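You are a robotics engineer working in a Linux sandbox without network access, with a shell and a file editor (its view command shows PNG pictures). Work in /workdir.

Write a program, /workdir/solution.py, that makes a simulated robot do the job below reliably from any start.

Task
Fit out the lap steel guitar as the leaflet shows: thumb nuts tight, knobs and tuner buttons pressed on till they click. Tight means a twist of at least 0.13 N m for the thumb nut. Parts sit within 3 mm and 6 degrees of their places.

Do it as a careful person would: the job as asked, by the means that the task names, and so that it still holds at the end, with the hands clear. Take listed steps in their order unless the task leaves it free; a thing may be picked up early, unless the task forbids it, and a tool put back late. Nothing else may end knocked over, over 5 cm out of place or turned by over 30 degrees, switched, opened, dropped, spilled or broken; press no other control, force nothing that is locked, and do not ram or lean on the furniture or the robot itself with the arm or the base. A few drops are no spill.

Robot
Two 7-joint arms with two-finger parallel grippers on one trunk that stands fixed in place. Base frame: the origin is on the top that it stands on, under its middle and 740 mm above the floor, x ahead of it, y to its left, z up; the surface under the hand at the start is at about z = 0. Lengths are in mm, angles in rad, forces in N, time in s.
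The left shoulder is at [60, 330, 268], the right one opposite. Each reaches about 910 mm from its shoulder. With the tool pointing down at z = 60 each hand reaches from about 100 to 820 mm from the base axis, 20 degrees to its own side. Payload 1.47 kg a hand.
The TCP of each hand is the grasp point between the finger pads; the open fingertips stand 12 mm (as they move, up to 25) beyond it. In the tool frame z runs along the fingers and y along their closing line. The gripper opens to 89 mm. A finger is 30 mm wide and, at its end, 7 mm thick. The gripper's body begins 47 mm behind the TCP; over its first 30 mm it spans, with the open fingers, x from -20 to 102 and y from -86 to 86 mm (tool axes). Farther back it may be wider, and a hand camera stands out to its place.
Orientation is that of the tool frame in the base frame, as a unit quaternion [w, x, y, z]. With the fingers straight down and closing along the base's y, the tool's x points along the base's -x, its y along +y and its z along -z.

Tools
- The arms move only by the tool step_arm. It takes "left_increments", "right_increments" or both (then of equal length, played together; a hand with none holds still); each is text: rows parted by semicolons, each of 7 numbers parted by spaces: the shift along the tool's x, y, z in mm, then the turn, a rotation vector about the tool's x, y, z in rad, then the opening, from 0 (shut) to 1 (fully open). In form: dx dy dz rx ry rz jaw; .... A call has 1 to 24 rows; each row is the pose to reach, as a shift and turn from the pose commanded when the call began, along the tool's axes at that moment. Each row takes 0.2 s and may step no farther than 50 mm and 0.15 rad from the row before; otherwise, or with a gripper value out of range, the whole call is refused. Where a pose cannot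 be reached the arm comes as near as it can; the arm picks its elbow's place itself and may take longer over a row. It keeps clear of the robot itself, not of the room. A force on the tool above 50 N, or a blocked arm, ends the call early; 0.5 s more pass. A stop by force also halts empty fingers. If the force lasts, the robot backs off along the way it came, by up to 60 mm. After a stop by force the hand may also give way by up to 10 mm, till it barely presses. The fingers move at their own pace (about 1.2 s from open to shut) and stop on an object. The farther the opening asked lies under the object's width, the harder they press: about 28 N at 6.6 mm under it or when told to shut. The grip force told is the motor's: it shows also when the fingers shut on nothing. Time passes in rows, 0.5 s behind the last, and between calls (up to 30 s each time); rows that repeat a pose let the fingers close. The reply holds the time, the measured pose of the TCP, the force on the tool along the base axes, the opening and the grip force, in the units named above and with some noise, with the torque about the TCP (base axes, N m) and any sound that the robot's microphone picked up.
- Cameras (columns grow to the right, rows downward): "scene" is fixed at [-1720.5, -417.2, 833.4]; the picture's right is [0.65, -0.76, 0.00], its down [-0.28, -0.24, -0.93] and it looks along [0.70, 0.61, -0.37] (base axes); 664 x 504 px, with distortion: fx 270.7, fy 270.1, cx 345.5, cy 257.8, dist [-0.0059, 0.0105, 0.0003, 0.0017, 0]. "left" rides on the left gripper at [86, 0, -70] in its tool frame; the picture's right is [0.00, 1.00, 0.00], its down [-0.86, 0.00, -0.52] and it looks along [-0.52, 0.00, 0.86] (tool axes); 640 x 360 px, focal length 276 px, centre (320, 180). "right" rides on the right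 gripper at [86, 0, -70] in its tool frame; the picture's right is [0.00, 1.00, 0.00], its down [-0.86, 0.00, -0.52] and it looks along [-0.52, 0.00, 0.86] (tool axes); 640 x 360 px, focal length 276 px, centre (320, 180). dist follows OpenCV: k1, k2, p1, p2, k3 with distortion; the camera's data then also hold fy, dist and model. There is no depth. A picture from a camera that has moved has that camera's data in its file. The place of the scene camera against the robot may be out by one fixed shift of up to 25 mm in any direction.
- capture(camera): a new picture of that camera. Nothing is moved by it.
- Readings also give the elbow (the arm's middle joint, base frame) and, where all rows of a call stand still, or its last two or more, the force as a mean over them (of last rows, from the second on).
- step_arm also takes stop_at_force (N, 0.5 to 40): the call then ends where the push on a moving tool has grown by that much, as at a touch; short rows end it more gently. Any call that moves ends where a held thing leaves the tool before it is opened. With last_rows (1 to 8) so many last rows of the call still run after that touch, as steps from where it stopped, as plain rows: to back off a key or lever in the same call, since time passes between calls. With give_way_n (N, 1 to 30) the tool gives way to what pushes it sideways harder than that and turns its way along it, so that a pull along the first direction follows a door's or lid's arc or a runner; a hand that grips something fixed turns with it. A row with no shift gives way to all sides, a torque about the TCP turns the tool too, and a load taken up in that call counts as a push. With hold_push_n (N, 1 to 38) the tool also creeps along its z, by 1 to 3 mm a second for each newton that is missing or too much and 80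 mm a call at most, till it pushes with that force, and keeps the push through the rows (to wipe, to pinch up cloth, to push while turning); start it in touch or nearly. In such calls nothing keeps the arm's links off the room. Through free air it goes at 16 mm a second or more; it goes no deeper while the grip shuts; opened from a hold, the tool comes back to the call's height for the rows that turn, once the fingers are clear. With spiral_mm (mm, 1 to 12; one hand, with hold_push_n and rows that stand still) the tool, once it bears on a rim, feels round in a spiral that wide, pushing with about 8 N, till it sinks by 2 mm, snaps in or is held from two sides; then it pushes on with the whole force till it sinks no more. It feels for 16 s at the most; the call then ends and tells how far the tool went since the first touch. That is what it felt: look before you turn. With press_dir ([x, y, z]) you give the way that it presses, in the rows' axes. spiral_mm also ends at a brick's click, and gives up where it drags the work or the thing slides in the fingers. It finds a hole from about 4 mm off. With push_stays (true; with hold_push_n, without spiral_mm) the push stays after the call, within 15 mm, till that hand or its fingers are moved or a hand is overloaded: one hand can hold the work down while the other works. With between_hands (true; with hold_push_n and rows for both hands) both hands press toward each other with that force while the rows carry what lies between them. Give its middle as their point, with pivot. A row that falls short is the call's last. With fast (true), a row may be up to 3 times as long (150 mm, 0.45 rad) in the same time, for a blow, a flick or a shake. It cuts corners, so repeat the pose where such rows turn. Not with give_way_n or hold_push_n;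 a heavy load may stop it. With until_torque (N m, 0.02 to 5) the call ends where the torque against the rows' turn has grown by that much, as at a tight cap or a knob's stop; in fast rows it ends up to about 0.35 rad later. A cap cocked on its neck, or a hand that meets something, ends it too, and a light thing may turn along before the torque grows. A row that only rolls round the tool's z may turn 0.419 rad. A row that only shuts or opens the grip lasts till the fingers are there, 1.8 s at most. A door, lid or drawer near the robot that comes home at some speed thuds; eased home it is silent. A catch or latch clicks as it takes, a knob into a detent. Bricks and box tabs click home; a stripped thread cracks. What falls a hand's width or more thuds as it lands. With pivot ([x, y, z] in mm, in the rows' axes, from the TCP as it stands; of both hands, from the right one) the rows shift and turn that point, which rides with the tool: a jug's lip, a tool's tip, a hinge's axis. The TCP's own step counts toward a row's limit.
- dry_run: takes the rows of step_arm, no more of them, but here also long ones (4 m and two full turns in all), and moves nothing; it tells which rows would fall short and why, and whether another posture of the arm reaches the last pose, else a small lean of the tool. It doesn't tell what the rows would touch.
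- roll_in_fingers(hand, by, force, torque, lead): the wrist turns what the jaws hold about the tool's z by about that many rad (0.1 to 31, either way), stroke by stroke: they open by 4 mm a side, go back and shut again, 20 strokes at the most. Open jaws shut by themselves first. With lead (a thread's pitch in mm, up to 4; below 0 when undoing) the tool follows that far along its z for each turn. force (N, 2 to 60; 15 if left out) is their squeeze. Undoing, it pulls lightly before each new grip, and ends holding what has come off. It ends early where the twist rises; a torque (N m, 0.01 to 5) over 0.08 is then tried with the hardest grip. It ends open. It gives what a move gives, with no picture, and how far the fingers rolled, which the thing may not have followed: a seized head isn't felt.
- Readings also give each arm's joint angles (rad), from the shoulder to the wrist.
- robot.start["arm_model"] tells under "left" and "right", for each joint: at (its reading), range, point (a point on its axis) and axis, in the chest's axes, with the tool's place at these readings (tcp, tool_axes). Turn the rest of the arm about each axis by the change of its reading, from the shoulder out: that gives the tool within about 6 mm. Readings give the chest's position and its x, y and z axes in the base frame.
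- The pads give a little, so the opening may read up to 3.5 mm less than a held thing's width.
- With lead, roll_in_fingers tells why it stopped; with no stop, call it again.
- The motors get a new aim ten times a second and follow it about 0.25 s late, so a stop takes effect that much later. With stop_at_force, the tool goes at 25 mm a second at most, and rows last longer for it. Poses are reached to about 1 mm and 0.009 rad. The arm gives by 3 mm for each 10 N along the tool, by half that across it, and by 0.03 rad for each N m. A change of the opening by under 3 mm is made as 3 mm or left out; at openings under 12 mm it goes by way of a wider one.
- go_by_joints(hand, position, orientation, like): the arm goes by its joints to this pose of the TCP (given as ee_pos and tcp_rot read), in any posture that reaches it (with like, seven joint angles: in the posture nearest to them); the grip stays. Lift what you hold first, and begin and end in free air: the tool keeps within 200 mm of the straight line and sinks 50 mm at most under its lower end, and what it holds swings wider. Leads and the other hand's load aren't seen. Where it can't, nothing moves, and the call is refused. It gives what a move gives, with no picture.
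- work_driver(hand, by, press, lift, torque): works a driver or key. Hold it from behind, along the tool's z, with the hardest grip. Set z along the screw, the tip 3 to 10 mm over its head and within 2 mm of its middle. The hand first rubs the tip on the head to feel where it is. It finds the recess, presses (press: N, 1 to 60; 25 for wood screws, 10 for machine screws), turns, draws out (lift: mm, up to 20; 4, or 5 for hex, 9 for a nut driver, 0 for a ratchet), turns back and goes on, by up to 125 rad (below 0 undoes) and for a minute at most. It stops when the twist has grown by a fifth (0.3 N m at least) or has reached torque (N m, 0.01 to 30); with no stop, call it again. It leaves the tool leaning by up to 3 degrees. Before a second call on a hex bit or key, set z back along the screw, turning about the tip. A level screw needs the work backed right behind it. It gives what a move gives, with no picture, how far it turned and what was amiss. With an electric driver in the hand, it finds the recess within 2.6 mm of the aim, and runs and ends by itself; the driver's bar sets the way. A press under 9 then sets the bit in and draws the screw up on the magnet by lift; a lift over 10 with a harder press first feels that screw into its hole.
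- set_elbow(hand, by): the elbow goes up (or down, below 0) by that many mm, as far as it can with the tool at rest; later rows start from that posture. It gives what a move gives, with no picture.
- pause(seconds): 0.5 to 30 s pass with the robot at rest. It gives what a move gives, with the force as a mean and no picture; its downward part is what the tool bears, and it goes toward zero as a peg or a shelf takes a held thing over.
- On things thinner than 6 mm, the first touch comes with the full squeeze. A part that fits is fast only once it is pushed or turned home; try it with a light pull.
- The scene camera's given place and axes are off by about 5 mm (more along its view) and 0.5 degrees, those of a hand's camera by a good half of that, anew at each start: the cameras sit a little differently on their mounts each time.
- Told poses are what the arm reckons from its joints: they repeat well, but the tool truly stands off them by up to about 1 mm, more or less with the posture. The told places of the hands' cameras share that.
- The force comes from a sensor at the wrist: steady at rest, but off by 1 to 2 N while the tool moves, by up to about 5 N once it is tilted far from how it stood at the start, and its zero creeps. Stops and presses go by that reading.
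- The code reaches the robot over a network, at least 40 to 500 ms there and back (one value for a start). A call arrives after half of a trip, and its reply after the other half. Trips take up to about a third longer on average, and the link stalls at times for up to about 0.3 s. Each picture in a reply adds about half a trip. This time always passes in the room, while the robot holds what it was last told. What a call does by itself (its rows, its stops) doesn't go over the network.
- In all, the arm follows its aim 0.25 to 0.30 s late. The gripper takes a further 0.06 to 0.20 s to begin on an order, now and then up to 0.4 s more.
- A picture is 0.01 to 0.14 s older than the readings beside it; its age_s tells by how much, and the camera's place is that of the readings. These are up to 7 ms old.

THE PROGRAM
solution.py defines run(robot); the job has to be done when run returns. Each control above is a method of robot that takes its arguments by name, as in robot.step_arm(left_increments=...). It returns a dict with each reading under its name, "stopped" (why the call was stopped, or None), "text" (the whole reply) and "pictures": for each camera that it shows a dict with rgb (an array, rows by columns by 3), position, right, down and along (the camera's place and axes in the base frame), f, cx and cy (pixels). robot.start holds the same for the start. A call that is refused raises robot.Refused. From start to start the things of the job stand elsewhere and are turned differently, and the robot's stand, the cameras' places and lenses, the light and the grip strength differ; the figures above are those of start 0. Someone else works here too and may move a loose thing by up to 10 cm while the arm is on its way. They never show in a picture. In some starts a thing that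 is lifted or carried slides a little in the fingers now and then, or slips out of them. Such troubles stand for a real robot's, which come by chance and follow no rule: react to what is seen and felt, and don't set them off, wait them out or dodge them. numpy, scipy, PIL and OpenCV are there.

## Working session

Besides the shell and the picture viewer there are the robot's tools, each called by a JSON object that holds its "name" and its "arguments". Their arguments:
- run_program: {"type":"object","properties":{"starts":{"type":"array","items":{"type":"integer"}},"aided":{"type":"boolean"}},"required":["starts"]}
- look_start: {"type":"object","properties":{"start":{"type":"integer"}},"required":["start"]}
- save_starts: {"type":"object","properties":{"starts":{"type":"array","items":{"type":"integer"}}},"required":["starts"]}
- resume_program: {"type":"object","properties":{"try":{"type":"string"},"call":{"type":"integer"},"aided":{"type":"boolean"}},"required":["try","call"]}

Start 0 reads:
time: 0.0
left_ee_pos: [351.9, 171.6, 349.0]
left_tcp_rot: [0.0, 0.0, 1.0, 0.0]
left_wrist_force: [0.0, 0.0, 0.0]
left_ft_torque: [0.0, 0.0, 0.0]
left_opening: 88.8
left_grip_force: 0.0
left_joint angles: [0.922, -0.525, -0.312, 2.155, -0.155, 1.491, -2.48]
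left_elbow: [9.7, 422.0, 547.0]
right_ee_pos: [414.2, -206.6, 292.0]
right_tcp_rot: [0.001, 0.001, 1.0, 0.0]
right_wrist_force: [0.0, 0.0, 0.0]
right_ft_torque: [0.0, 0.0, 0.0]
right_opening: 88.8
right_grip_force: 0.0
right_joint angles: [1.384, -0.576, -0.833, 2.187, -0.422, 1.382, -2.417]
right_elbow: [74.2, -464.9, 533.0]
chest position: [-0.2, 0.1, 267.9]
chest axes: [[1.0, 0.0, 0.0], [0.0, 1.0, 0.0], [0.0, 0.0, 1.0]]
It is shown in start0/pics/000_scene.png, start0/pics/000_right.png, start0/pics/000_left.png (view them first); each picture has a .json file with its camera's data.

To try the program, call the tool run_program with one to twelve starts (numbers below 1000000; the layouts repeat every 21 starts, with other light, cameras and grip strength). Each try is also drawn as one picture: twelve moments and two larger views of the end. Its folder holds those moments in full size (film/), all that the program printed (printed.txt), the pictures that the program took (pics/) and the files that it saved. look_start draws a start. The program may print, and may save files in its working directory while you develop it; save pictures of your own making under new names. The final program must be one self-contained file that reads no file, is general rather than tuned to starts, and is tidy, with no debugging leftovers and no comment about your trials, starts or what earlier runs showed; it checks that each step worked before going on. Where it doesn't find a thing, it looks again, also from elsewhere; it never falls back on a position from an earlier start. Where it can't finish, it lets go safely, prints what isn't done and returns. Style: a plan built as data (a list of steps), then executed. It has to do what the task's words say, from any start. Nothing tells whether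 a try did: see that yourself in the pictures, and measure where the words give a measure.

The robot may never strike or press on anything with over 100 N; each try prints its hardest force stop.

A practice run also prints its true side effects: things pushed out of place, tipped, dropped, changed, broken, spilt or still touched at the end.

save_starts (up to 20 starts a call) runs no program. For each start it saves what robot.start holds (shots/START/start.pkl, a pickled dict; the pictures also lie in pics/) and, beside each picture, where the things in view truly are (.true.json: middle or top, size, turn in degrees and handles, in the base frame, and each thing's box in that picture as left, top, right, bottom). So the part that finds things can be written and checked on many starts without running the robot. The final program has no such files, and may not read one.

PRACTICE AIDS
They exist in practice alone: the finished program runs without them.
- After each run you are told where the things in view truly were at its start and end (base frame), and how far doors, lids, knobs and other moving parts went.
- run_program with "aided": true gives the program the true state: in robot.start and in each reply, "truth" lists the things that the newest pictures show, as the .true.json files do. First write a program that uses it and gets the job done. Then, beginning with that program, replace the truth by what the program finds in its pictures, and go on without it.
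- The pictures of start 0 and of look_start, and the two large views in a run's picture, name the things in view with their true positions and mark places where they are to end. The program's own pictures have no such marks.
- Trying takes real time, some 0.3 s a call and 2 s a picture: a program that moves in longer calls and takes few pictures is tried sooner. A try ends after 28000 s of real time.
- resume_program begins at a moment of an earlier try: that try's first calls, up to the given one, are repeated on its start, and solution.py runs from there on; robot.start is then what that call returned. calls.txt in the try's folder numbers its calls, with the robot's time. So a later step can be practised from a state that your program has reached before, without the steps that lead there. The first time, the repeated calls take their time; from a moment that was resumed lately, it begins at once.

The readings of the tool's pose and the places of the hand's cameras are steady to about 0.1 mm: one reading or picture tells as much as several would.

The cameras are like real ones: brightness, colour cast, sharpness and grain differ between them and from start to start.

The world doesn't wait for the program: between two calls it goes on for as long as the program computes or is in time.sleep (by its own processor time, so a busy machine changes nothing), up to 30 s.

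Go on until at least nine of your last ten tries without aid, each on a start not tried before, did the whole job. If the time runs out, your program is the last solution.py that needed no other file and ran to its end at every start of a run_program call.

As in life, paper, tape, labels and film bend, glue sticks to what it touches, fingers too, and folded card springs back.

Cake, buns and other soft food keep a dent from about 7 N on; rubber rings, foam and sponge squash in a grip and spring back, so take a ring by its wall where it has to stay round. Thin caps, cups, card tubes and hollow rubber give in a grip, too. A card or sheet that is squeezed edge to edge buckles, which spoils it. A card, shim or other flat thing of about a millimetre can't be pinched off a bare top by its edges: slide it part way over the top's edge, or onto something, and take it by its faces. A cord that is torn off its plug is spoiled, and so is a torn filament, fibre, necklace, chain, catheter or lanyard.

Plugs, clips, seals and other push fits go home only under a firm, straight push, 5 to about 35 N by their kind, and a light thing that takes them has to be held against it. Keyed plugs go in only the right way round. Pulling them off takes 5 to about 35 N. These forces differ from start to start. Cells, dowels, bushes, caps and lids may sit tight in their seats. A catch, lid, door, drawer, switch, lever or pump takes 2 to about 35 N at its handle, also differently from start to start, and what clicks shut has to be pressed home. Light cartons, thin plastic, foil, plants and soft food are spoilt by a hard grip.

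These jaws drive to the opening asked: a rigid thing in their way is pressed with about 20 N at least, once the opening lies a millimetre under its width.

```bash
cd /workdir; ls -laR . | head -50; cat start0/pics/*.json; nproc; free -g; python3 -c "import cv2, scipy, numpy; print(cv2.__version__, scipy.__version__, numpy.__version__)"; pip list 2>/dev/null
```

```text
.:
total 16
drwxr-xr-x  4 agent agent 4096 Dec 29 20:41 .
drwxr-xr-x 22 root  root  4096 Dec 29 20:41 ..
drwxr-xr-x  2 agent agent 4096 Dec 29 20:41 pics
drwxr-xr-x  3 agent agent 4096 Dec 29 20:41 start0

./pics:
total 8
drwxr-xr-x 2 agent agent 4096 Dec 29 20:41 .
drwxr-xr-x 4 agent agent 4096 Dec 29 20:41 ..

./start0:
total 12
drwxr-xr-x 3 agent agent 4096 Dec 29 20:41 .
drwxr-xr-x 4 agent agent 4096 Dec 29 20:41 ..
drwxr-xr-x 2 agent agent 4096 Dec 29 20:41 pics

./start0/pics:
total 1032
drwxr-xr-x 2 agent agent   4096 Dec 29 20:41 .
drwxr-xr-x 3 agent agent   4096 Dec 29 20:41 ..
-rw-r--r-- 1 agent agent    194 Jan  1  1970 000_left.json
-rw-r--r-- 1 agent agent 280990 Jan  1  1970 000_left.png
-rw-r--r-- 1 agent agent    195 Jan  1  1970 000_right.json
-rw-r--r-- 1 agent agent 312037 Jan  1  1970 000_right.png
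-rw-r--r-- 1 agent agent    275 Jan  1  1970 000_scene.json
-rw-r--r-- 1 agent agent 434509 Jan  1  1970 000_scene.png
{"position": [264.8, 172.4, 420.1], "right": [-0.0002, 1.0, -0.0012], "down": [0.8557, 0.0008, 0.5176], "along": [0.5176, -0.0009, -0.8557], "f": 276.4, "cx": 320.0, "cy": 180.0, "age_s": 0.136}{"position": [327.7, -206.9, 361.4], "right": [0.0016, 1.0, -0.0003], "down": [0.8553, -0.0012, 0.5182], "along": [0.5182, -0.0012, -0.8553], "f": 276.4, "cx": 320.0, "cy": 180.0, "age_s": 0.114}{"position": [-1720.5, -417.2, 833.4], "right": [0.6544, -0.7561, 0.0], "down": [-0.2769, -0.2397, -0.9305], "along": [0.7036, 0.609, -0.3662], "f": 270.7, "cx": 345.5, "cy": 257.8, "fy": 270.1, "dist": [-0.0059, 0.0105, 0.0003, 0.0017, 0], "model": "radial", "age_s": 0.107}2
               total        used        free      shared  buff/cache   available
Mem:               3           0           3           0           0           3
Swap:              0           0           0
4.12.0 1.16.1 2.3.5
```

View /workdir/start0/pics/000_scene.png

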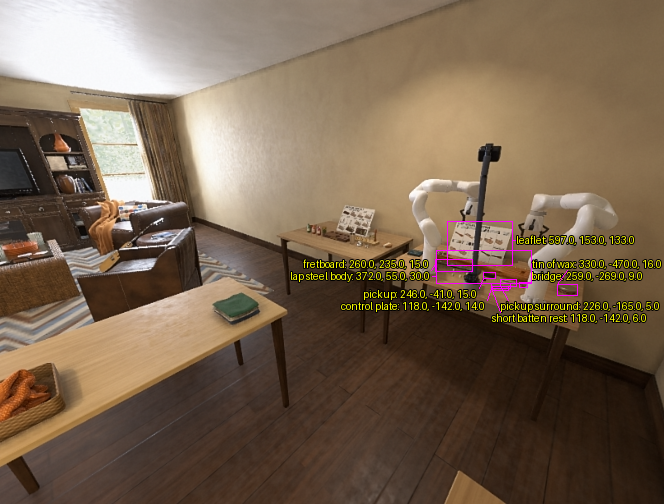

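View /workdir/start0/pics/000_right.png

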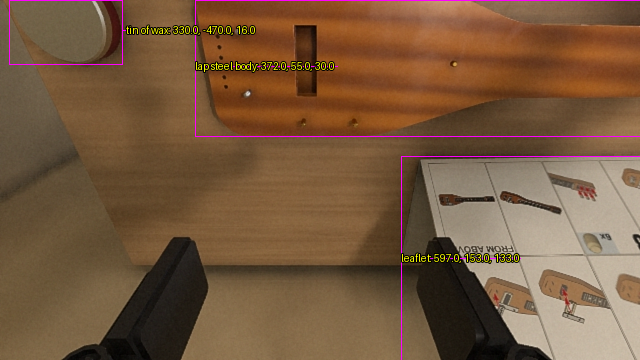

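View /workdir/start0/pics/000_left.png

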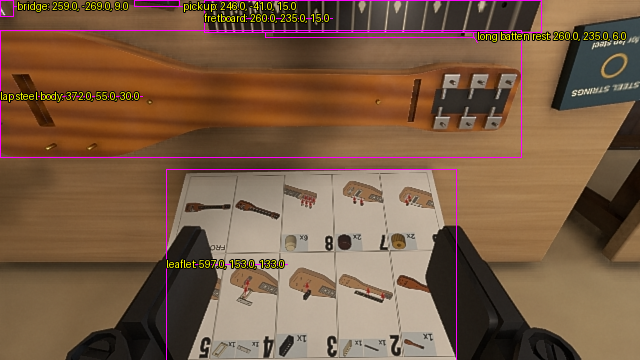

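{"name": "save_starts", "arguments": {"starts": [0,1,2,3,4,5,6,7,8,9,10,11,12,13,14,15,16,17,18,19]}}

```text
shots/0: start.pkl, pics/000_scene.true.json, pics/000_right.true.json, pics/000_left.true.json
shots/1: start.pkl, pics/000_scene.true.json, pics/000_right.true.json, pics/000_left.true.json
shots/2: start.pkl, pics/000_scene.true.json, pics/000_right.true.json, pics/000_left.true.json
shots/3: start.pkl, pics/000_scene.true.json, pics/000_right.true.json, pics/000_left.true.json
shots/4: start.pkl, pics/000_scene.true.json, pics/000_right.true.json, pics/000_left.true.json
shots/5: start.pkl, pics/000_scene.true.json, pics/000_right.true.json, pics/000_left.true.json
shots/6: start.pkl, pics/000_scene.true.json, pics/000_right.true.json, pics/000_left.true.json
shots/7: start.pkl, pics/000_scene.true.json, pics/000_right.true.json, pics/000_left.true.json
shots/8: start.pkl, pics/000_scene.true.json, pics/000_right.true.json, pics/000_left.true.json
shots/9: start.pkl, pics/000_scene.true.json, pics/000_right.true.json, pics/000_left.true.json
shots/10: start.pkl, pics/000_scene.true.json, pics/000_right.true.json, pics/000_left.true.json
shots/11: start.pkl, pics/000_scene.true.json, pics/000_right.true.json, pics/000_left.true.json
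shots/12: start.pkl, pics/000_scene.true.json, pics/000_right.true.json, pics/000_left.true.json
shots/13: start.pkl, pics/000_scene.true.json, pics/000_right.true.json, pics/000_left.true.json
shots/14: start.pkl, pics/000_scene.true.json, pics/000_right.true.json, pics/000_left.true.json
shots/15: start.pkl, pics/000_scene.true.json, pics/000_right.true.json, pics/000_left.true.json
shots/16: start.pkl, pics/000_scene.true.json, pics/000_right.true.json, pics/000_left.true.json
shots/17: start.pkl, pics/000_scene.true.json, pics/000_right.true.json, pics/000_left.true.json
shots/18: start.pkl, pics/000_scene.true.json, pics/000_right.true.json, pics/000_left.true.json
shots/19: start.pkl, pics/000_scene.true.json, pics/000_right.true.json, pics/000_left.true.json
```

{"name": "look_start", "arguments": {"start": 1}}

```text
time: 0.0
left_ee_pos: [379.7, 264.8, 311.0]
left_tcp_rot: [0.0, 0.0, 1.0, 0.0]
left_wrist_force: [0.0, 0.0, 0.0]
left_ft_torque: [0.0, 0.0, 0.0]
left_opening: 88.9
left_grip_force: 0.1
left_joint angles: [0.593, -0.553, -0.3, 2.285, -0.159, 1.391, -2.779]
left_elbow: [-23.9, 405.1, 544.0]
right_ee_pos: [435.3, -158.3, 299.5]
right_tcp_rot: [0.001, 0.0, 1.0, 0.0]
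right_wrist_force: [0.0, 0.0, 0.0]
right_ft_torque: [0.0, 0.0, 0.0]
right_opening: 88.9
right_grip_force: 0.0
right_joint angles: [1.447, -0.375, -0.869, 2.063, -0.291, 1.337, -2.457]
right_elbow: [89.8, -410.1, 553.0]
chest position: [-0.1, 0.1, 268.1]
chest axes: [[1.0, 0.0, 0.0], [0.0, 1.0, 0.0], [0.0, 0.0, 1.0]]
pictures: runs/002_start1/pics/000_scene.png, runs/002_start1/pics/000_right.png, runs/002_start1/pics/000_left.png
```

```bash
cd /workdir; ls -R shots/0; for f in shots/0/pics/*.true.json; do echo $f; cat $f; echo; done; python3 -c "
import pickle
d=pickle.load(open('shots/0/start.pkl','rb'))
for k,v in d.items():
    if k=='pictures':
        for c,p in v.items(): print(c,{a:(b if a!='rgb' else b.shape) for a,b in p.items()})
    else: print(k,':',v)
"
```

```text
shots/0:
pics
start.pkl

shots/0/pics:
000_left.json
000_left.png
000_left.true.json
000_right.json
000_right.png
000_right.true.json
000_scene.json
000_scene.png
000_scene.true.json
shots/0/pics/000_left.true.json
{"time_s": 0.0, "things": [{"name": "fretboard", "centre": [260.0, 235.0, 15.0], "size": [410.0, 58.0, 6.0], "yaw": -90.0, "tilt": 0, "foot_top_z": [12.0, 18.0], "box": [204, 0, 541, 32]}, {"name": "pickup", "centre": [246.0, -41.0, 15.0], "size": [22.0, 70.0, 29.0], "yaw": -8.0, "tilt": 0, "foot_top_z": [0.0, 29.0], "box": [134, 0, 179, 6]}, {"name": "pickup surround", "centre": [226.0, -165.0, 5.0], "size": [42.0, 88.0, 9.0], "yaw": 6.0, "tilt": 0, "foot_top_z": [0.0, 9.0]}, {"name": "control plate", "centre": [118.0, -142.0, 14.0], "size": [104.0, 28.0, 4.0], "yaw": -66.0, "tilt": 0, "foot_top_z": [12.0, 16.0]}, {"name": "bridge", "centre": [259.0, -269.0, 9.0], "size": [26.0, 84.0, 17.0], "yaw": 1.0, "tilt": 0, "foot_top_z": [0.0, 17.0], "box": [0, 0, 13, 16]}, {"name": "lap steel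 body", "centre": [372.0, 55.0, 30.0], "size": [760.0, 168.0, 60.0], "yaw": -90.0, "tilt": 0, "foot_top_z": [0.0, 60.0], "box": [0, 30, 521, 157]}, {"name": "leaflet", "centre": [597.0, 153.0, 133.0], "size": [420.0, 193.0, 265.0], "yaw": -89.0, "tilt": 0, "foot_top_z": [0.0, 265.0], "box": [166, 169, 456, 360]}, {"name": "long batten rest", "centre": [260.0, 235.0, 6.0], "size": [270.0, 70.0, 12.0], "yaw": -90.0, "tilt": 0, "foot_top_z": [0.0, 12.0], "box": [265, 32, 473, 37]}, {"name": "tin of wax", "centre": [330.0, -470.0, 16.0], "size": [90.0, 90.0, 32.0], "yaw": -90.0, "tilt": 0, "foot_top_z": [0.0, 32.0]}, {"name": "short batten rest", "centre": [118.0, -142.0, 6.0], "size": [80.0, 40.0, 12.0], "yaw": -66.0, "tilt": 0, "foot_top_z": [0.0, 12.0]}]}
shots/0/pics/000_right.true.json
{"time_s": 0.0, "things": [{"name": "fretboard", "centre": [260.0, 235.0, 15.0], "size": [410.0, 58.0, 6.0], "yaw": -90.0, "tilt": 0, "foot_top_z": [12.0, 18.0]}, {"name": "pickup", "centre": [246.0, -41.0, 15.0], "size": [22.0, 70.0, 29.0], "yaw": -8.0, "tilt": 0, "foot_top_z": [0.0, 29.0]}, {"name": "pickup surround", "centre": [226.0, -165.0, 5.0], "size": [42.0, 88.0, 9.0], "yaw": 6.0, "tilt": 0, "foot_top_z": [0.0, 9.0]}, {"name": "control plate", "centre": [118.0, -142.0, 14.0], "size": [104.0, 28.0, 4.0], "yaw": -66.0, "tilt": 0, "foot_top_z": [12.0, 16.0]}, {"name": "bridge", "centre": [259.0, -269.0, 9.0], "size": [26.0, 84.0, 17.0], "yaw": 1.0, "tilt": 0, "foot_top_z": [0.0, 17.0]}, {"name": "lap steel body", "centre": [372.0, 55.0, 30.0], "size": [760.0, 168.0, 60.0], "yaw": -90.0, "tilt": 0, "foot_top_z": [0.0, 60.0], "box": [195, 0, 640, 136]}, {"name": "leaflet", "centre": [597.0, 153.0, 133.0], "size": [420.0, 193.0, 265.0], "yaw": -89.0, "tilt": 0, "foot_top_z": [0.0, 265.0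], "box": [401, 156, 640, 360]}, {"name": "long batten rest", "centre": [260.0, 235.0, 6.0], "size": [270.0, 70.0, 12.0], "yaw": -90.0, "tilt": 0, "foot_top_z": [0.0, 12.0]}, {"name": "tin of wax", "centre": [330.0, -470.0, 16.0], "size": [90.0, 90.0, 32.0], "yaw": -90.0, "tilt": 0, "foot_top_z": [0.0, 32.0], "box": [9, 0, 122, 64]}, {"name": "short batten rest", "centre": [118.0, -142.0, 6.0], "size": [80.0, 40.0, 12.0], "yaw": -66.0, "tilt": 0, "foot_top_z": [0.0, 12.0]}]}
shots/0/pics/000_scene.true.json
{"time_s": 0.0, "things": [{"name": "fretboard", "centre": [260.0, 235.0, 15.0], "size": [410.0, 58.0, 6.0], "yaw": -90.0, "tilt": 0, "foot_top_z": [12.0, 18.0], "box": [435, 259, 472, 271]}, {"name": "pickup", "centre": [246.0, -41.0, 15.0], "size": [22.0, 70.0, 29.0], "yaw": -8.0, "tilt": 0, "foot_top_z": [0.0, 29.0], "box": [483, 272, 495, 278]}, {"name": "pickup surround", "centre": [226.0, -165.0, 5.0], "size": [42.0, 88.0, 9.0], "yaw": 6.0, "tilt": 0, "foot_top_z": [0.0, 9.0], "box": [500, 279, 516, 286]}, {"name": "control plate", "centre": [118.0, -142.0, 14.0], "size": [104.0, 28.0, 4.0], "yaw": -66.0, "tilt": 0, "foot_top_z": [12.0, 16.0], "box": [491, 283, 510, 288]}, {"name": "bridge", "centre": [259.0, -269.0, 9.0], "size": [26.0, 84.0, 17.0], "yaw": 1.0, "tilt": 0, "foot_top_z": [0.0, 17.0], "box": [519, 282, 527, 287]}, {"name": "lap steel body", "centre": [372.0, 55.0, 30.0], "size": [760.0, 168.0, 60.0], "yaw": -90.0, "tilt": 0, "foot_top_z": [0.0, 60.0], "box": [436, 250, 531, 283]}, {"name": "leaflet", "centre": [597.0, 153.0, 133.0], "size": [420.0, 193.0, 265.0], "yaw": -89.0, "tilt": 0, "foot_top_z": [0.0, 265.0], "box": [447, 221, 512, 265]}, {"name": "long batten rest", "centre": [260.0, 235.0, 6.0], "size": [270.0, 70.0, 12.0], "yaw": -90.0, "tilt":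 0, "foot_top_z": [0.0, 12.0]}, {"name": "tin of wax", "centre": [330.0, -470.0, 16.0], "size": [90.0, 90.0, 32.0], "yaw": -90.0, "tilt": 0, "foot_top_z": [0.0, 32.0], "box": [557, 284, 577, 295]}, {"name": "short batten rest", "centre": [118.0, -142.0, 6.0], "size": [80.0, 40.0, 12.0], "yaw": -66.0, "tilt": 0, "foot_top_z": [0.0, 12.0], "box": [492, 286, 508, 290]}]}
stopped : None
text : time: 0.0
left_ee_pos: [351.9, 171.6, 349.0]
left_tcp_rot: [0.0, 0.0, 1.0, 0.0]
left_wrist_force: [0.0, 0.0, 0.0]
left_ft_torque: [0.0, 0.0, 0.0]
left_opening: 88.8
left_grip_force: 0.0
left_joint angles: [0.922, -0.525, -0.312, 2.155, -0.155, 1.491, -2.48]
left_elbow: [9.7, 422.0, 547.0]
right_ee_pos: [414.2, -206.6, 292.0]
right_tcp_rot: [0.001, 0.001, 1.0, 0.0]
right_wrist_force: [0.0, 0.0, 0.0]
right_ft_torque: [0.0, 0.0, 0.0]
right_opening: 88.8
right_grip_force: 0.0
right_joint angles: [1.384, -0.576, -0.833, 2.187, -0.422, 1.382, -2.417]
right_elbow: [74.2, -464.9, 533.0]
chest position: [-0.2, 0.1, 267.9]
chest axes: [[1.0, 0.0, 0.0], [0.0, 1.0, 0.0], [0.0, 0.0, 1.0]]
time : 0.0
left_ee_pos : [351.9, 171.6, 349.0]
left_tcp_rot : [0.0, 0.0, 1.0, 0.0]
left_wrist_force : [0.0, 0.0, 0.0]
left_ft_torque : [0.0, 0.0, 0.0]
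left_opening : 88.8
left_grip_force : 0.0
left_joint angles : [0.922, -0.525, -0.312, 2.155, -0.155, 1.491, -2.48]
left_elbow : [9.7, 422.0, 547.0]
right_ee_pos : [414.2, -206.6, 292.0]
right_tcp_rot : [0.001, 0.001, 1.0, 0.0]
right_wrist_force : [0.0, 0.0, 0.0]
right_ft_torque : [0.0, 0.0, 0.0]
right_opening : 88.8
right_grip_force : 0.0
right_joint angles : [1.384, -0.576, -0.833, 2.187, -0.422, 1.382, -2.417]
right_elbow : [74.2, -464.9, 533.0]
chest position : [-0.2, 0.1, 267.9]
chest axes : [[1.0, 0.0, 0.0], [0.0, 1.0, 0.0], [0.0, 0.0, 1.0]]
scene {'position': array([-1720.5,  -417.2,   833.4]), 'right': array([ 0.6544, -0.7561,  0.    ]), 'down': array([-0.2769, -0.2397, -0.9305]), 'along': array([ 0.7036,  0.609 , -0.3662]), 'f': 270.7, 'cx': 345.5, 'cy': 257.8, 'fy': 270.1, 'dist': array([-0.0059,  0.0105,  0.0003,  0.0017,  0.    ]), 'model': 'radial', 'age_s': 0.107, 'rgb': (504, 664, 3)}
right {'position': array([ 327.7, -206.9,  361.4]), 'right': array([ 1.6e-03,  1.0e+00, -3.0e-04]), 'down': array([ 0.8553, -0.0012,  0.5182]), 'along': array([ 0.5182, -0.0012, -0.8553]), 'f': 276.4, 'cx': 320.0, 'cy': 180.0, 'age_s': 0.114, 'rgb': (360, 640, 3)}
left {'position': array([264.8, 172.4, 420.1]), 'right': array([-2.0e-04,  1.0e+00, -1.2e-03]), 'down': array([8.557e-01, 8.000e-04, 5.176e-01]), 'along': array([ 0.5176, -0.0009, -0.8557]), 'f': 276.4, 'cx': 320.0, 'cy': 180.0, 'age_s': 0.136, 'rgb': (360, 640, 3)}
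arm_model : {'left': {'at': [0.92188, -0.525, -0.31294, 2.15496, -0.15499, 1.49103, -2.47994], 'range': [[-3.05433, 3.05433], [-2.02458, 2.05949], [-3.05433, 3.05433], [-0.05236, 3.15905], [-3.05433, 3.05433], [-1.65806, 3.10669], [-3.05433, 3.05433]], 'point': [[60.0, 330.0, 0.0], [60.0, 330.0, 0.0], [-28.7, 447.0, 253.6], [10.3, 422.3, 278.6], [291.9, 218.4, 327.7], [291.9, 218.4, 327.7], [351.9, 171.7, 230.7]], 'axis': [[0.0, 0.0, -1.0], [0.7967, 0.6043, 0.0], [0.3029, -0.3993, -0.8654], [0.597, 0.7873, -0.1543], [-0.7867, 0.6122, 0.0795], [0.6141, 0.7893, -0.0004], [0.0001, 0.0004, 1.0]], 'slides': [False, False, False, False, False, False, False], 'tcp': [351.8, 171.6, 80.9], 'tool_axes': [[-1.0, -0.0004, 0.0001], [-0.0004, 1.0, -0.0004], [-0.0001, -0.0004, -1.0]]}, 'right': {'at': [1.38457, -0.57578, -0.832, 2.18742, -0.4222, 1.38265, -2.41658], 'range': [[-3.05433, 3.05433], [-2.02458, 2.05949], [-3.05433, 3.05433], [-0.05236, 3.15905], [-3.05433, 3.05433], [-1.65806, 3.10669], [-3.05433, 3.05433]], 'point': [[60.0, -330.0, 0.0], [60.0, -330.0, 0.0], [30.5, -486.8, 245.8], [74.1, -464.8, 265.0], [357.2, -257.1, 270.8], [357.2, -257.1, 270.8], [414.2, -206.7, 173.9]], 'axis': [[0.0, 0.0, 1.0], [-0.9827, 0.1852, 0.0], [-0.1009, -0.5351, 0.8388], [-0.5469, 0.7341, 0.4026], [0.7364, 0.6505, -0.1859], [-0.6621, 0.7494, -0.0001], [0.0009, 0.0006, -1.0]], 'slides': [False, False, False, False, False, False, False], 'tcp': [414.3, -206.7, 24.1], 'tool_axes': [[-1.0, 0.0014, -0.0009], [0.0014, 1.0, 0.0006], [0.0009, 0.0006, -1.0]]}}
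```

View /workdir/runs/002_start1/pics/000_left.png

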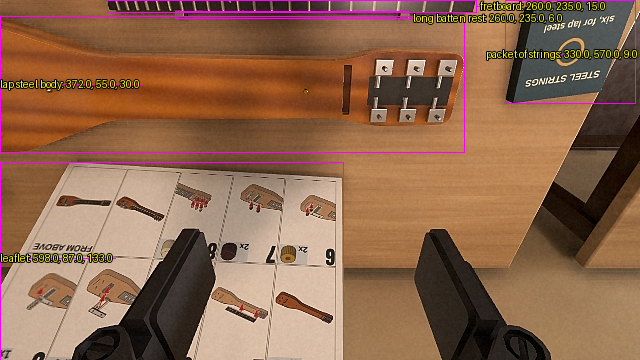

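View /workdir/runs/002_start1/pics/000_scene.png

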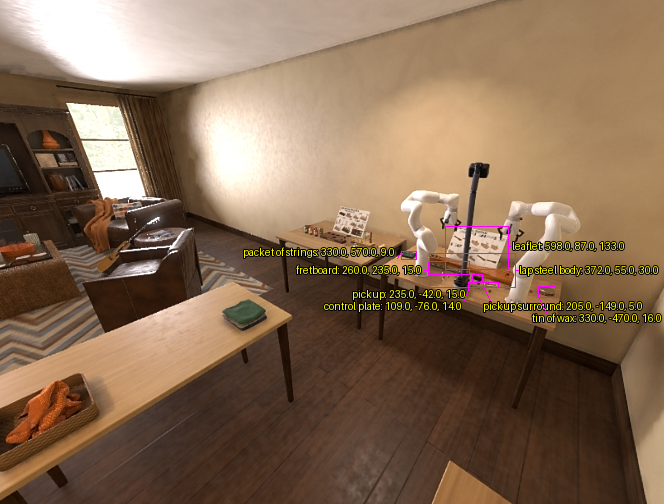

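```bash
cd /workdir; python3 -c "
import json,pickle,collections
T=collections.defaultdict(list)
for s in range(20):
    d={}
    for c in ['scene','left','right']:
        for t in json.load(open(f'shots/{s}/pics/000_{c}.true.json'))['things']: d[t['name']]=t
    for n,t in d.items(): T[n].append((s,t['centre'],t['yaw'],t['size'],{k:v for k,v in t.items() if k not in('name','centre','yaw','size','box','foot_top_z','tilt')}))
    p=pickle.load(open(f'shots/{s}/start.pkl','rb'))
    print(s,p['left_ee_pos'],p['right_ee_pos'],p['chest position'],p['pictures']['left']['f'],p['pictures']['right']['f'],p['pictures']['scene']['position'],p['pictures']['left']['rgb'].shape)
for n,l in T.items():
    print(n)
    for x in l: print('   ',*x)
"
```

```text
0 [351.9, 171.6, 349.0] [414.2, -206.6, 292.0] [-0.2, 0.1, 267.9] 276.4 276.4 [-1720.5  -417.2   833.4] (360, 640, 3)
1 [379.7, 264.8, 311.0] [435.3, -158.3, 299.5] [-0.1, 0.1, 268.1] 276.4 276.4 [-1800.8  -416.4   976.7] (360, 640, 3)
2 [408.8, 217.5, 311.7] [436.2, -155.4, 280.5] [0.2, 0.1, 268.0] 276.4 276.4 [-343.2 -413.8 1524.1] (360, 640, 3)
3 [416.4, 430.6, 311.9] [458.0, -65.0, 275.2] [0.0, -0.2, 267.9] 276.4 276.4 [-1840.5  -647.   1147.7] (360, 640, 3)
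4 [439.2, 259.8, 294.6] [374.7, -114.9, 314.8] [-0.0, 0.0, 267.9] 276.4 276.4 [-84.9   2.7 762. ] (360, 640, 3)
5 [344.1, 187.5, 339.9] [378.9, -96.8, 308.4] [-0.1, -0.1, 268.1] 276.4 276.4 [-1463.2  -454.6  1139.1] (360, 640, 3)
6 [408.6, 216.7, 282.2] [383.4, -81.0, 315.4] [-0.1, -0.1, 268.1] 276.4 276.4 [-1690.8  -802.4   942.1] (360, 640, 3)
7 [369.9, 128.3, 349.2] [392.9, -243.7, 333.9] [-0.1, 0.2, 268.2] 276.4 276.4 [-2215.9  -494.9  1316.9] (360, 640, 3)
8 [463.0, 11.6, 334.1] [467.8, -403.6, 322.0] [-0.0, 0.1, 268.1] 276.4 276.4 [-1746.6  -685.5   520.1] (360, 640, 3)
9 [375.3, 112.3, 357.0] [423.4, -187.1, 308.8] [-0.1, -0.0, 268.1] 276.4 276.4 [-657.6 -501.7 1497.8] (360, 640, 3)
10 [462.5, -5.5, 253.5] [480.0, -457.9, 312.6] [0.1, 0.0, 267.9] 276.4 276.4 [-2737.3  -226.9  1199.8] (360, 640, 3)
11 [460.9, 282.3, 312.9] [426.3, -180.7, 295.8] [0.1, -0.0, 267.9] 276.4 276.4 [-1650.8  -494.    928.8] (360, 640, 3)
12 [389.7, -35.0, 318.0] [338.9, -476.1, 360.1] [0.0, -0.1, 267.9] 276.4 276.4 [-3258.9  -287.3  1115.2] (360, 640, 3)
13 [385.5, 72.8, 322.8] [434.4, -384.6, 279.3] [-0.1, 0.2, 267.9] 276.4 276.4 [-2854.2  -761.5   746.7] (360, 640, 3)
14 [389.0, -45.3, 289.7] [405.6, -517.8, 360.2] [0.0, 0.1, 268.0] 276.4 276.4 [-2136.4  -765.9  1212. ] (360, 640, 3)
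15 [433.8, 161.4, 302.4] [349.1, -178.2, 359.9] [0.0, -0.2, 268.0] 276.4 276.4 [-1851.4  -309.9  1023.3] (360, 640, 3)
16 [461.4, -35.8, 229.7] [424.9, -479.8, 311.1] [0.0, -0.1, 267.9] 276.4 276.4 [-90.   -4.8 758.2] (360, 640, 3)
17 [462.5, -22.0, 353.7] [227.8, -693.7, 271.6] [-0.0, -0.1, 268.2] 276.4 276.4 [-2754.3  -620.7   561.2] (360, 640, 3)
18 [444.7, 129.4, 274.2] [459.5, -286.6, 256.4] [0.1, -0.3, 268.1] 276.4 276.4 [-1960.9  -686.   1264.8] (360, 640, 3)
19 [462.1, -28.6, 267.4] [361.3, -511.2, 360.2] [-0.2, 0.1, 268.0] 276.4 276.4 [-88.8 -16.3 760.4] (360, 640, 3)
fretboard
    0 [260.0, 235.0, 15.0] -90.0 [410.0, 58.0, 6.0] {}
    1 [260.0, 235.0, 15.0] -90.0 [410.0, 58.0, 6.0] {}
    2 [260.0, 235.0, 15.0] -90.0 [410.0, 58.0, 6.0] {}
    3 [210.0, 285.0, 15.0] -90.0 [410.0, 58.0, 6.0] {}
    4 [260.0, 235.0, 15.0] -90.0 [410.0, 58.0, 6.0] {}
    5 [260.0, 235.0, 15.0] -90.0 [410.0, 58.0, 6.0] {}
    6 [260.0, 235.0, 15.0] -90.0 [410.0, 58.0, 6.0] {}
    7 [210.0, 185.0, 15.0] -90.0 [410.0, 58.0, 6.0] {}
    8 [260.0, 135.0, 15.0] -90.0 [410.0, 58.0, 6.0] {}
    9 [210.0, 185.0, 15.0] -90.0 [410.0, 58.0, 6.0] {}
    10 [260.0, 135.0, 15.0] -90.0 [410.0, 58.0, 6.0] {}
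    11 [260.0, 235.0, 15.0] -90.0 [410.0, 58.0, 6.0] {}
    12 [260.0, 135.0, 15.0] -90.0 [410.0, 58.0, 6.0] {}
    13 [260.0, 135.0, 15.0] -90.0 [410.0, 58.0, 6.0] {}
    14 [260.0, 135.0, 15.0] -90.0 [410.0, 58.0, 6.0] {}
    15 [260.0, 235.0, 15.0] -90.0 [410.0, 58.0, 6.0] {}
    16 [260.0, 135.0, 15.0] -90.0 [410.0, 58.0, 6.0] {}
    17 [260.0, 135.0, 15.0] -90.0 [410.0, 58.0, 6.0] {}
    18 [210.0, 185.0, 15.0] -90.0 [410.0, 58.0, 6.0] {}
    19 [260.0, 35.0, 15.0] -90.0 [410.0, 58.0, 6.0] {}
pickup
    0 [246.0, -41.0, 15.0] -8.0 [22.0, 70.0, 29.0] {}
    1 [235.0, -42.0, 15.0] -5.0 [22.0, 70.0, 29.0] {}
    2 [229.0, -23.0, 15.0] -6.0 [22.0, 70.0, 29.0] {}
    3 [188.0, 11.0, 15.0] 7.0 [22.0, 70.0, 29.0] {}
    4 [229.0, -44.0, 15.0] -8.0 [22.0, 70.0, 29.0] {}
    5 [226.0, -26.0, 15.0] 6.0 [22.0, 70.0, 29.0] {}
    6 [252.0, -48.0, 15.0] 1.0 [22.0, 70.0, 29.0] {}
    7 [198.0, -71.0, 15.0] 5.0 [22.0, 70.0, 29.0] {}
    8 [258.0, -130.0, 15.0] 0.0 [22.0, 70.0, 29.0] {}
    9 [204.0, -86.0, 15.0] 10.0 [22.0, 70.0, 29.0] {}
    10 [258.0, -155.0, 15.0] 4.0 [22.0, 70.0, 29.0] {}
    11 [231.0, -36.0, 15.0] 6.0 [22.0, 70.0, 29.0] {}
    12 [251.0, -124.0, 15.0] 10.0 [22.0, 70.0, 29.0] {}
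    13 [230.0, -124.0, 15.0] 18.0 [22.0, 70.0, 29.0] {}
    14 [248.0, -123.0, 15.0] 17.0 [22.0, 70.0, 29.0] {}
    15 [260.0, -45.0, 15.0] 1.0 [22.0, 70.0, 29.0] {}
    16 [248.0, -147.0, 15.0] -11.0 [22.0, 70.0, 29.0] {}
    17 [247.0, -151.0, 15.0] 0.0 [22.0, 70.0, 29.0] {}
    18 [193.0, -92.0, 15.0] 9.0 [22.0, 70.0, 29.0] {}
    19 [254.0, -226.0, 15.0] -11.0 [22.0, 70.0, 29.0] {}
pickup surround
    0 [226.0, -165.0, 5.0] 6.0 [42.0, 88.0, 9.0] {}
    1 [205.0, -149.0, 5.0] 23.0 [42.0, 88.0, 9.0] {}
    2 [236.0, -124.0, 5.0] 6.0 [42.0, 88.0, 9.0] {}
    3 [184.0, -96.0, 5.0] 8.0 [42.0, 88.0, 9.0] {}
    4 [217.0, -160.0, 5.0] -10.0 [42.0, 88.0, 9.0] {}
    5 [217.0, -164.0, 5.0] -5.0 [42.0, 88.0, 9.0] {}
    6 [206.0, -154.0, 5.0] 4.0 [42.0, 88.0, 9.0] {}
    7 [171.0, -185.0, 5.0] 4.0 [42.0, 88.0, 9.0] {}
    8 [214.0, -237.0, 5.0] 0.0 [42.0, 88.0, 9.0] {}
    9 [154.0, -193.0, 5.0] -12.0 [42.0, 88.0, 9.0] {}
    10 [247.0, -264.0, 5.0] -1.0 [42.0, 88.0, 9.0] {}
    11 [250.0, -139.0, 5.0] -1.0 [42.0, 88.0, 9.0] {}
    12 [215.0, -265.0, 5.0] -18.0 [42.0, 88.0, 9.0] {}
    14 [230.0, -226.0, 5.0] -1.0 [42.0, 88.0, 9.0] {}
    15 [240.0, -172.0, 5.0] -12.0 [42.0, 88.0, 9.0] {}
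    16 [214.0, -272.0, 5.0] -5.0 [42.0, 88.0, 9.0] {}
    17 [227.0, -261.0, 5.0] 2.0 [42.0, 88.0, 9.0] {}
    18 [193.0, -212.0, 5.0] 1.0 [42.0, 88.0, 9.0] {}
    19 [188.0, -334.0, 5.0] -15.0 [42.0, 88.0, 9.0] {}
control plate
    0 [118.0, -142.0, 14.0] -66.0 [104.0, 28.0, 4.0] {}
    1 [109.0, -76.0, 14.0] -96.0 [104.0, 28.0, 4.0] {}
    2 [151.0, -168.0, 14.0] -107.0 [104.0, 28.0, 4.0] {}
    3 [90.0, -118.0, 14.0] -79.0 [104.0, 28.0, 4.0] {}
    4 [134.0, -158.0, 14.0] -68.0 [104.0, 28.0, 4.0] {}
    5 [114.0, -66.0, 14.0] -112.0 [104.0, 28.0, 4.0] {}
    6 [98.0, -90.0, 14.0] -105.0 [104.0, 28.0, 4.0] {}
    7 [72.0, -141.0, 14.0] -80.0 [104.0, 28.0, 4.0] {}
    8 [89.0, -133.0, 14.0] -68.0 [104.0, 28.0, 4.0] {}
    9 [74.0, -115.0, 14.0] -72.0 [104.0, 28.0, 4.0] {}
    11 [163.0, -157.0, 14.0] -74.0 [104.0, 28.0, 4.0] {}
    13 [108.0, -134.0, 14.0] -74.0 [104.0, 28.0, 4.0] {}
    14 [112.0, -214.0, 14.0] -75.0 [104.0, 28.0, 4.0] {}
    15 [161.0, -142.0, 14.0] -79.0 [104.0, 28.0, 4.0] {}
    16 [108.0, -224.0, 14.0] -97.0 [104.0, 28.0, 4.0] {}
    18 [112.0, -214.0, 14.0] -102.0 [104.0, 28.0, 4.0] {}
    19 [107.0, -218.0, 14.0] -61.0 [104.0, 28.0, 4.0] {}
bridge
    0 [259.0, -269.0, 9.0] 1.0 [26.0, 84.0, 17.0] {}
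    2 [230.0, -289.0, 9.0] -9.0 [26.0, 84.0, 17.0] {}
    3 [199.0, -252.0, 9.0] 9.0 [26.0, 84.0, 17.0] {}
    4 [232.0, -265.0, 9.0] 1.0 [26.0, 84.0, 17.0] {}
    8 [230.0, -400.0, 9.0] 11.0 [26.0, 84.0, 17.0] {}
    12 [233.0, -391.0, 9.0] -4.0 [26.0, 84.0, 17.0] {}
    13 [248.0, -415.0, 9.0] 5.0 [26.0, 84.0, 17.0] {}
    14 [240.0, -359.0, 9.0] 20.0 [26.0, 84.0, 17.0] {}
    15 [251.0, -310.0, 9.0] -13.0 [26.0, 84.0, 17.0] {}
    16 [248.0, -401.0, 9.0] 9.0 [26.0, 84.0, 17.0] {}
    17 [245.0, -418.0, 9.0] -2.0 [26.0, 84.0, 17.0] {}
    18 [188.0, -365.0, 9.0] -7.0 [26.0, 84.0, 17.0] {}
    19 [239.0, -484.0, 9.0] 13.0 [26.0, 84.0, 17.0] {}
lap steel body
    0 [372.0, 55.0, 30.0] -90.0 [760.0, 168.0, 60.0] {}
    1 [372.0, 55.0, 30.0] -90.0 [760.0, 168.0, 60.0] {}
    2 [372.0, 55.0, 30.0] -90.0 [760.0, 168.0, 60.0] {}
    3 [322.0, 105.0, 30.0] -90.0 [760.0, 168.0, 60.0] {}
    5 [372.0, 55.0, 30.0] -90.0 [760.0, 168.0, 60.0] {}
    6 [372.0, 55.0, 30.0] -90.0 [760.0, 168.0, 60.0] {}
    7 [322.0, 5.0, 30.0] -90.0 [760.0, 168.0, 60.0] {}
    8 [372.0, -45.0, 30.0] -90.0 [760.0, 168.0, 60.0] {}
    9 [322.0, 5.0, 30.0] -90.0 [760.0, 168.0, 60.0] {}
    10 [372.0, -45.0, 30.0] -90.0 [760.0, 168.0, 60.0] {}
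    11 [372.0, 55.0, 30.0] -90.0 [760.0, 168.0, 60.0] {}
    12 [372.0, -45.0, 30.0] -90.0 [760.0, 168.0, 60.0] {}
    13 [372.0, -45.0, 30.0] -90.0 [760.0, 168.0, 60.0] {}
    14 [372.0, -45.0, 30.0] -90.0 [760.0, 168.0, 60.0] {}
    15 [372.0, 55.0, 30.0] -90.0 [760.0, 168.0, 60.0] {}
    17 [372.0, -45.0, 30.0] -90.0 [760.0, 168.0, 60.0] {}
    18 [322.0, 5.0, 30.0] -90.0 [760.0, 168.0, 60.0] {}
    19 [372.0, -145.0, 30.0] -90.0 [760.0, 168.0, 60.0] {}
leaflet
    0 [597.0, 153.0, 133.0] -89.0 [420.0, 193.0, 265.0] {}
    1 [598.0, 87.0, 133.0] -94.0 [420.0, 193.0, 265.0] {}
    2 [582.0, 50.0, 133.0] -87.0 [420.0, 193.0, 265.0] {}
    3 [525.0, 242.0, 133.0] -92.0 [420.0, 193.0, 265.0] {}
    5 [593.0, 114.0, 133.0] -97.0 [420.0, 193.0, 265.0] {}
    6 [591.0, 187.0, 133.0] -86.0 [420.0, 193.0, 265.0] {}
    7 [528.0, 37.0, 133.0] -92.0 [420.0, 193.0, 265.0] {}
    8 [595.0, -1.0, 133.0] -87.0 [420.0, 193.0, 265.0] {}
    9 [527.0, 39.0, 133.0] -88.0 [420.0, 193.0, 265.0] {}
    10 [602.0, -10.0, 133.0] -93.0 [420.0, 193.0, 265.0] {}
    11 [600.0, 64.0, 133.0] -88.0 [420.0, 193.0, 265.0] {}
    12 [592.0, 12.0, 133.0] -97.0 [420.0, 193.0, 265.0] {}
    13 [585.0, -35.0, 133.0] -92.0 [420.0, 193.0, 265.0] {}
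    14 [580.0, -6.0, 133.0] -93.0 [420.0, 193.0, 265.0] {}
    15 [591.0, 16.0, 133.0] -88.0 [420.0, 193.0, 265.0] {}
    16 [601.0, -71.0, 133.0] -86.0 [420.0, 193.0, 265.0] {}
    17 [599.0, 62.0, 133.0] -87.0 [420.0, 193.0, 265.0] {}
    18 [522.0, -5.0, 133.0] -90.0 [420.0, 193.0, 265.0] {}
    19 [591.0, -111.0, 133.0] -90.0 [420.0, 193.0, 265.0] {}
long batten rest
    0 [260.0, 235.0, 6.0] -90.0 [270.0, 70.0, 12.0] {}
    1 [260.0, 235.0, 6.0] -90.0 [270.0, 70.0, 12.0] {}
    5 [260.0, 235.0, 6.0] -90.0 [270.0, 70.0, 12.0] {}
    6 [260.0, 235.0, 6.0] -90.0 [270.0, 70.0, 12.0] {}
    12 [260.0, 135.0, 6.0] -90.0 [270.0, 70.0, 12.0] {}
    13 [260.0, 135.0, 6.0] -90.0 [270.0, 70.0, 12.0] {}
    14 [260.0, 135.0, 6.0] -90.0 [270.0, 70.0, 12.0] {}
    15 [260.0, 235.0, 6.0] -90.0 [270.0, 70.0, 12.0] {}
tin of wax
    0 [330.0, -470.0, 16.0] -90.0 [90.0, 90.0, 32.0] {}
    1 [330.0, -470.0, 16.0] -90.0 [90.0, 90.0, 32.0] {}
    2 [330.0, -470.0, 16.0] -90.0 [90.0, 90.0, 32.0] {}
    7 [280.0, -520.0, 16.0] -90.0 [90.0, 90.0, 32.0] {}
    8 [330.0, -570.0, 16.0] -90.0 [90.0, 90.0, 32.0] {}
    10 [330.0, -570.0, 16.0] -90.0 [90.0, 90.0, 32.0] {}
    11 [330.0, -470.0, 16.0] -90.0 [90.0, 90.0, 32.0] {}
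    12 [330.0, -570.0, 16.0] -90.0 [90.0, 90.0, 32.0] {}
    13 [330.0, -570.0, 16.0] -90.0 [90.0, 90.0, 32.0] {}
    14 [330.0, -570.0, 16.0] -90.0 [90.0, 90.0, 32.0] {}
    17 [330.0, -570.0, 16.0] -90.0 [90.0, 90.0, 32.0] {}
    18 [280.0, -520.0, 16.0] -90.0 [90.0, 90.0, 32.0] {}
short batten rest
    0 [118.0, -142.0, 6.0] -66.0 [80.0, 40.0, 12.0] {}
    5 [114.0, -66.0, 6.0] -112.0 [80.0, 40.0, 12.0] {}
    6 [98.0, -90.0, 6.0] -105.0 [80.0, 40.0, 12.0] {}
packet of strings
    1 [330.0, 570.0, 9.0] -82.0 [110.0, 110.0, 18.0] {}
    3 [280.0, 620.0, 9.0] -82.0 [110.0, 110.0, 18.0] {}
    11 [330.0, 570.0, 9.0] -82.0 [110.0, 110.0, 18.0] {}
bone nut bar
    2 [135.0, 10.0, 12.0] -9.0 [8.0, 58.0, 23.0] {}
    3 [127.0, 116.0, 12.0] 21.0 [8.0, 58.0, 23.0] {}
    4 [140.0, 95.0, 12.0] -6.0 [8.0, 58.0, 23.0] {}
    8 [188.0, -17.0, 12.0] 16.0 [8.0, 58.0, 23.0] {}
    11 [140.0, -30.0, 12.0] 10.0 [8.0, 58.0, 23.0] {}
    13 [169.0, -31.0, 12.0] 7.0 [8.0, 58.0, 23.0] {}
    14 [154.0, -17.0, 12.0] 27.0 [8.0, 58.0, 23.0] {}
    16 [150.0, -58.0, 12.0] 0.0 [8.0, 58.0, 23.0] {}
    19 [173.0, -124.0, 12.0] 18.0 [8.0, 58.0, 23.0] {}
control knob
    2 [149.0, -62.0, 9.0] -76.0 [23.0, 23.0, 18.0] {}
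    4 [128.0, -20.0, 9.0] -103.0 [23.0, 23.0, 18.0] {}
    5 [178.0, -77.0, 9.0] -84.0 [23.0, 23.0, 18.0] {}
    6 [204.0, -70.0, 9.0] -77.0 [23.0, 23.0, 18.0] {}
    9 [139.0, -95.0, 9.0] -72.0 [23.0, 23.0, 18.0] {}
    16 [189.0, -150.0, 9.0] -71.0 [23.0, 23.0, 18.0] {}
    19 [182.0, -247.0, 9.0] -108.0 [23.0, 23.0, 18.0] {}
thumb nut
    4 [272.0, -374.0, 7.0] -60.0 [18.0, 18.0, 14.0] {}
    12 [248.0, -464.0, 7.0] -116.0 [18.0, 18.0, 14.0] {}
    16 [193.0, -348.0, 7.0] -103.0 [18.0, 18.0, 14.0] {}
    17 [164.0, -375.0, 7.0] -116.0 [18.0, 18.0, 14.0] {}
tuner button
    4 [197.0, 38.0, 10.0] -59.0 [16.0, 16.0, 19.0] {}
    16 [154.0, 82.0, 10.0] -99.0 [16.0, 16.0, 19.0] {}
    19 [190.0, -70.0, 10.0] -84.0 [16.0, 16.0, 19.0] {}
```

```bash
cd /workdir; mkdir -p v; python3 -c "
import cv2
for s in [4,16]:
    im=cv2.imread(f'shots/{s}/pics/000_scene.png'); print(im.shape)
    cv2.imwrite(f'v/s{s}.png',cv2.resize(im,None,fx=2,fy=2,interpolation=cv2.INTER_CUBIC))
"
```

```text
(504, 664, 3)
(504, 664, 3)
```

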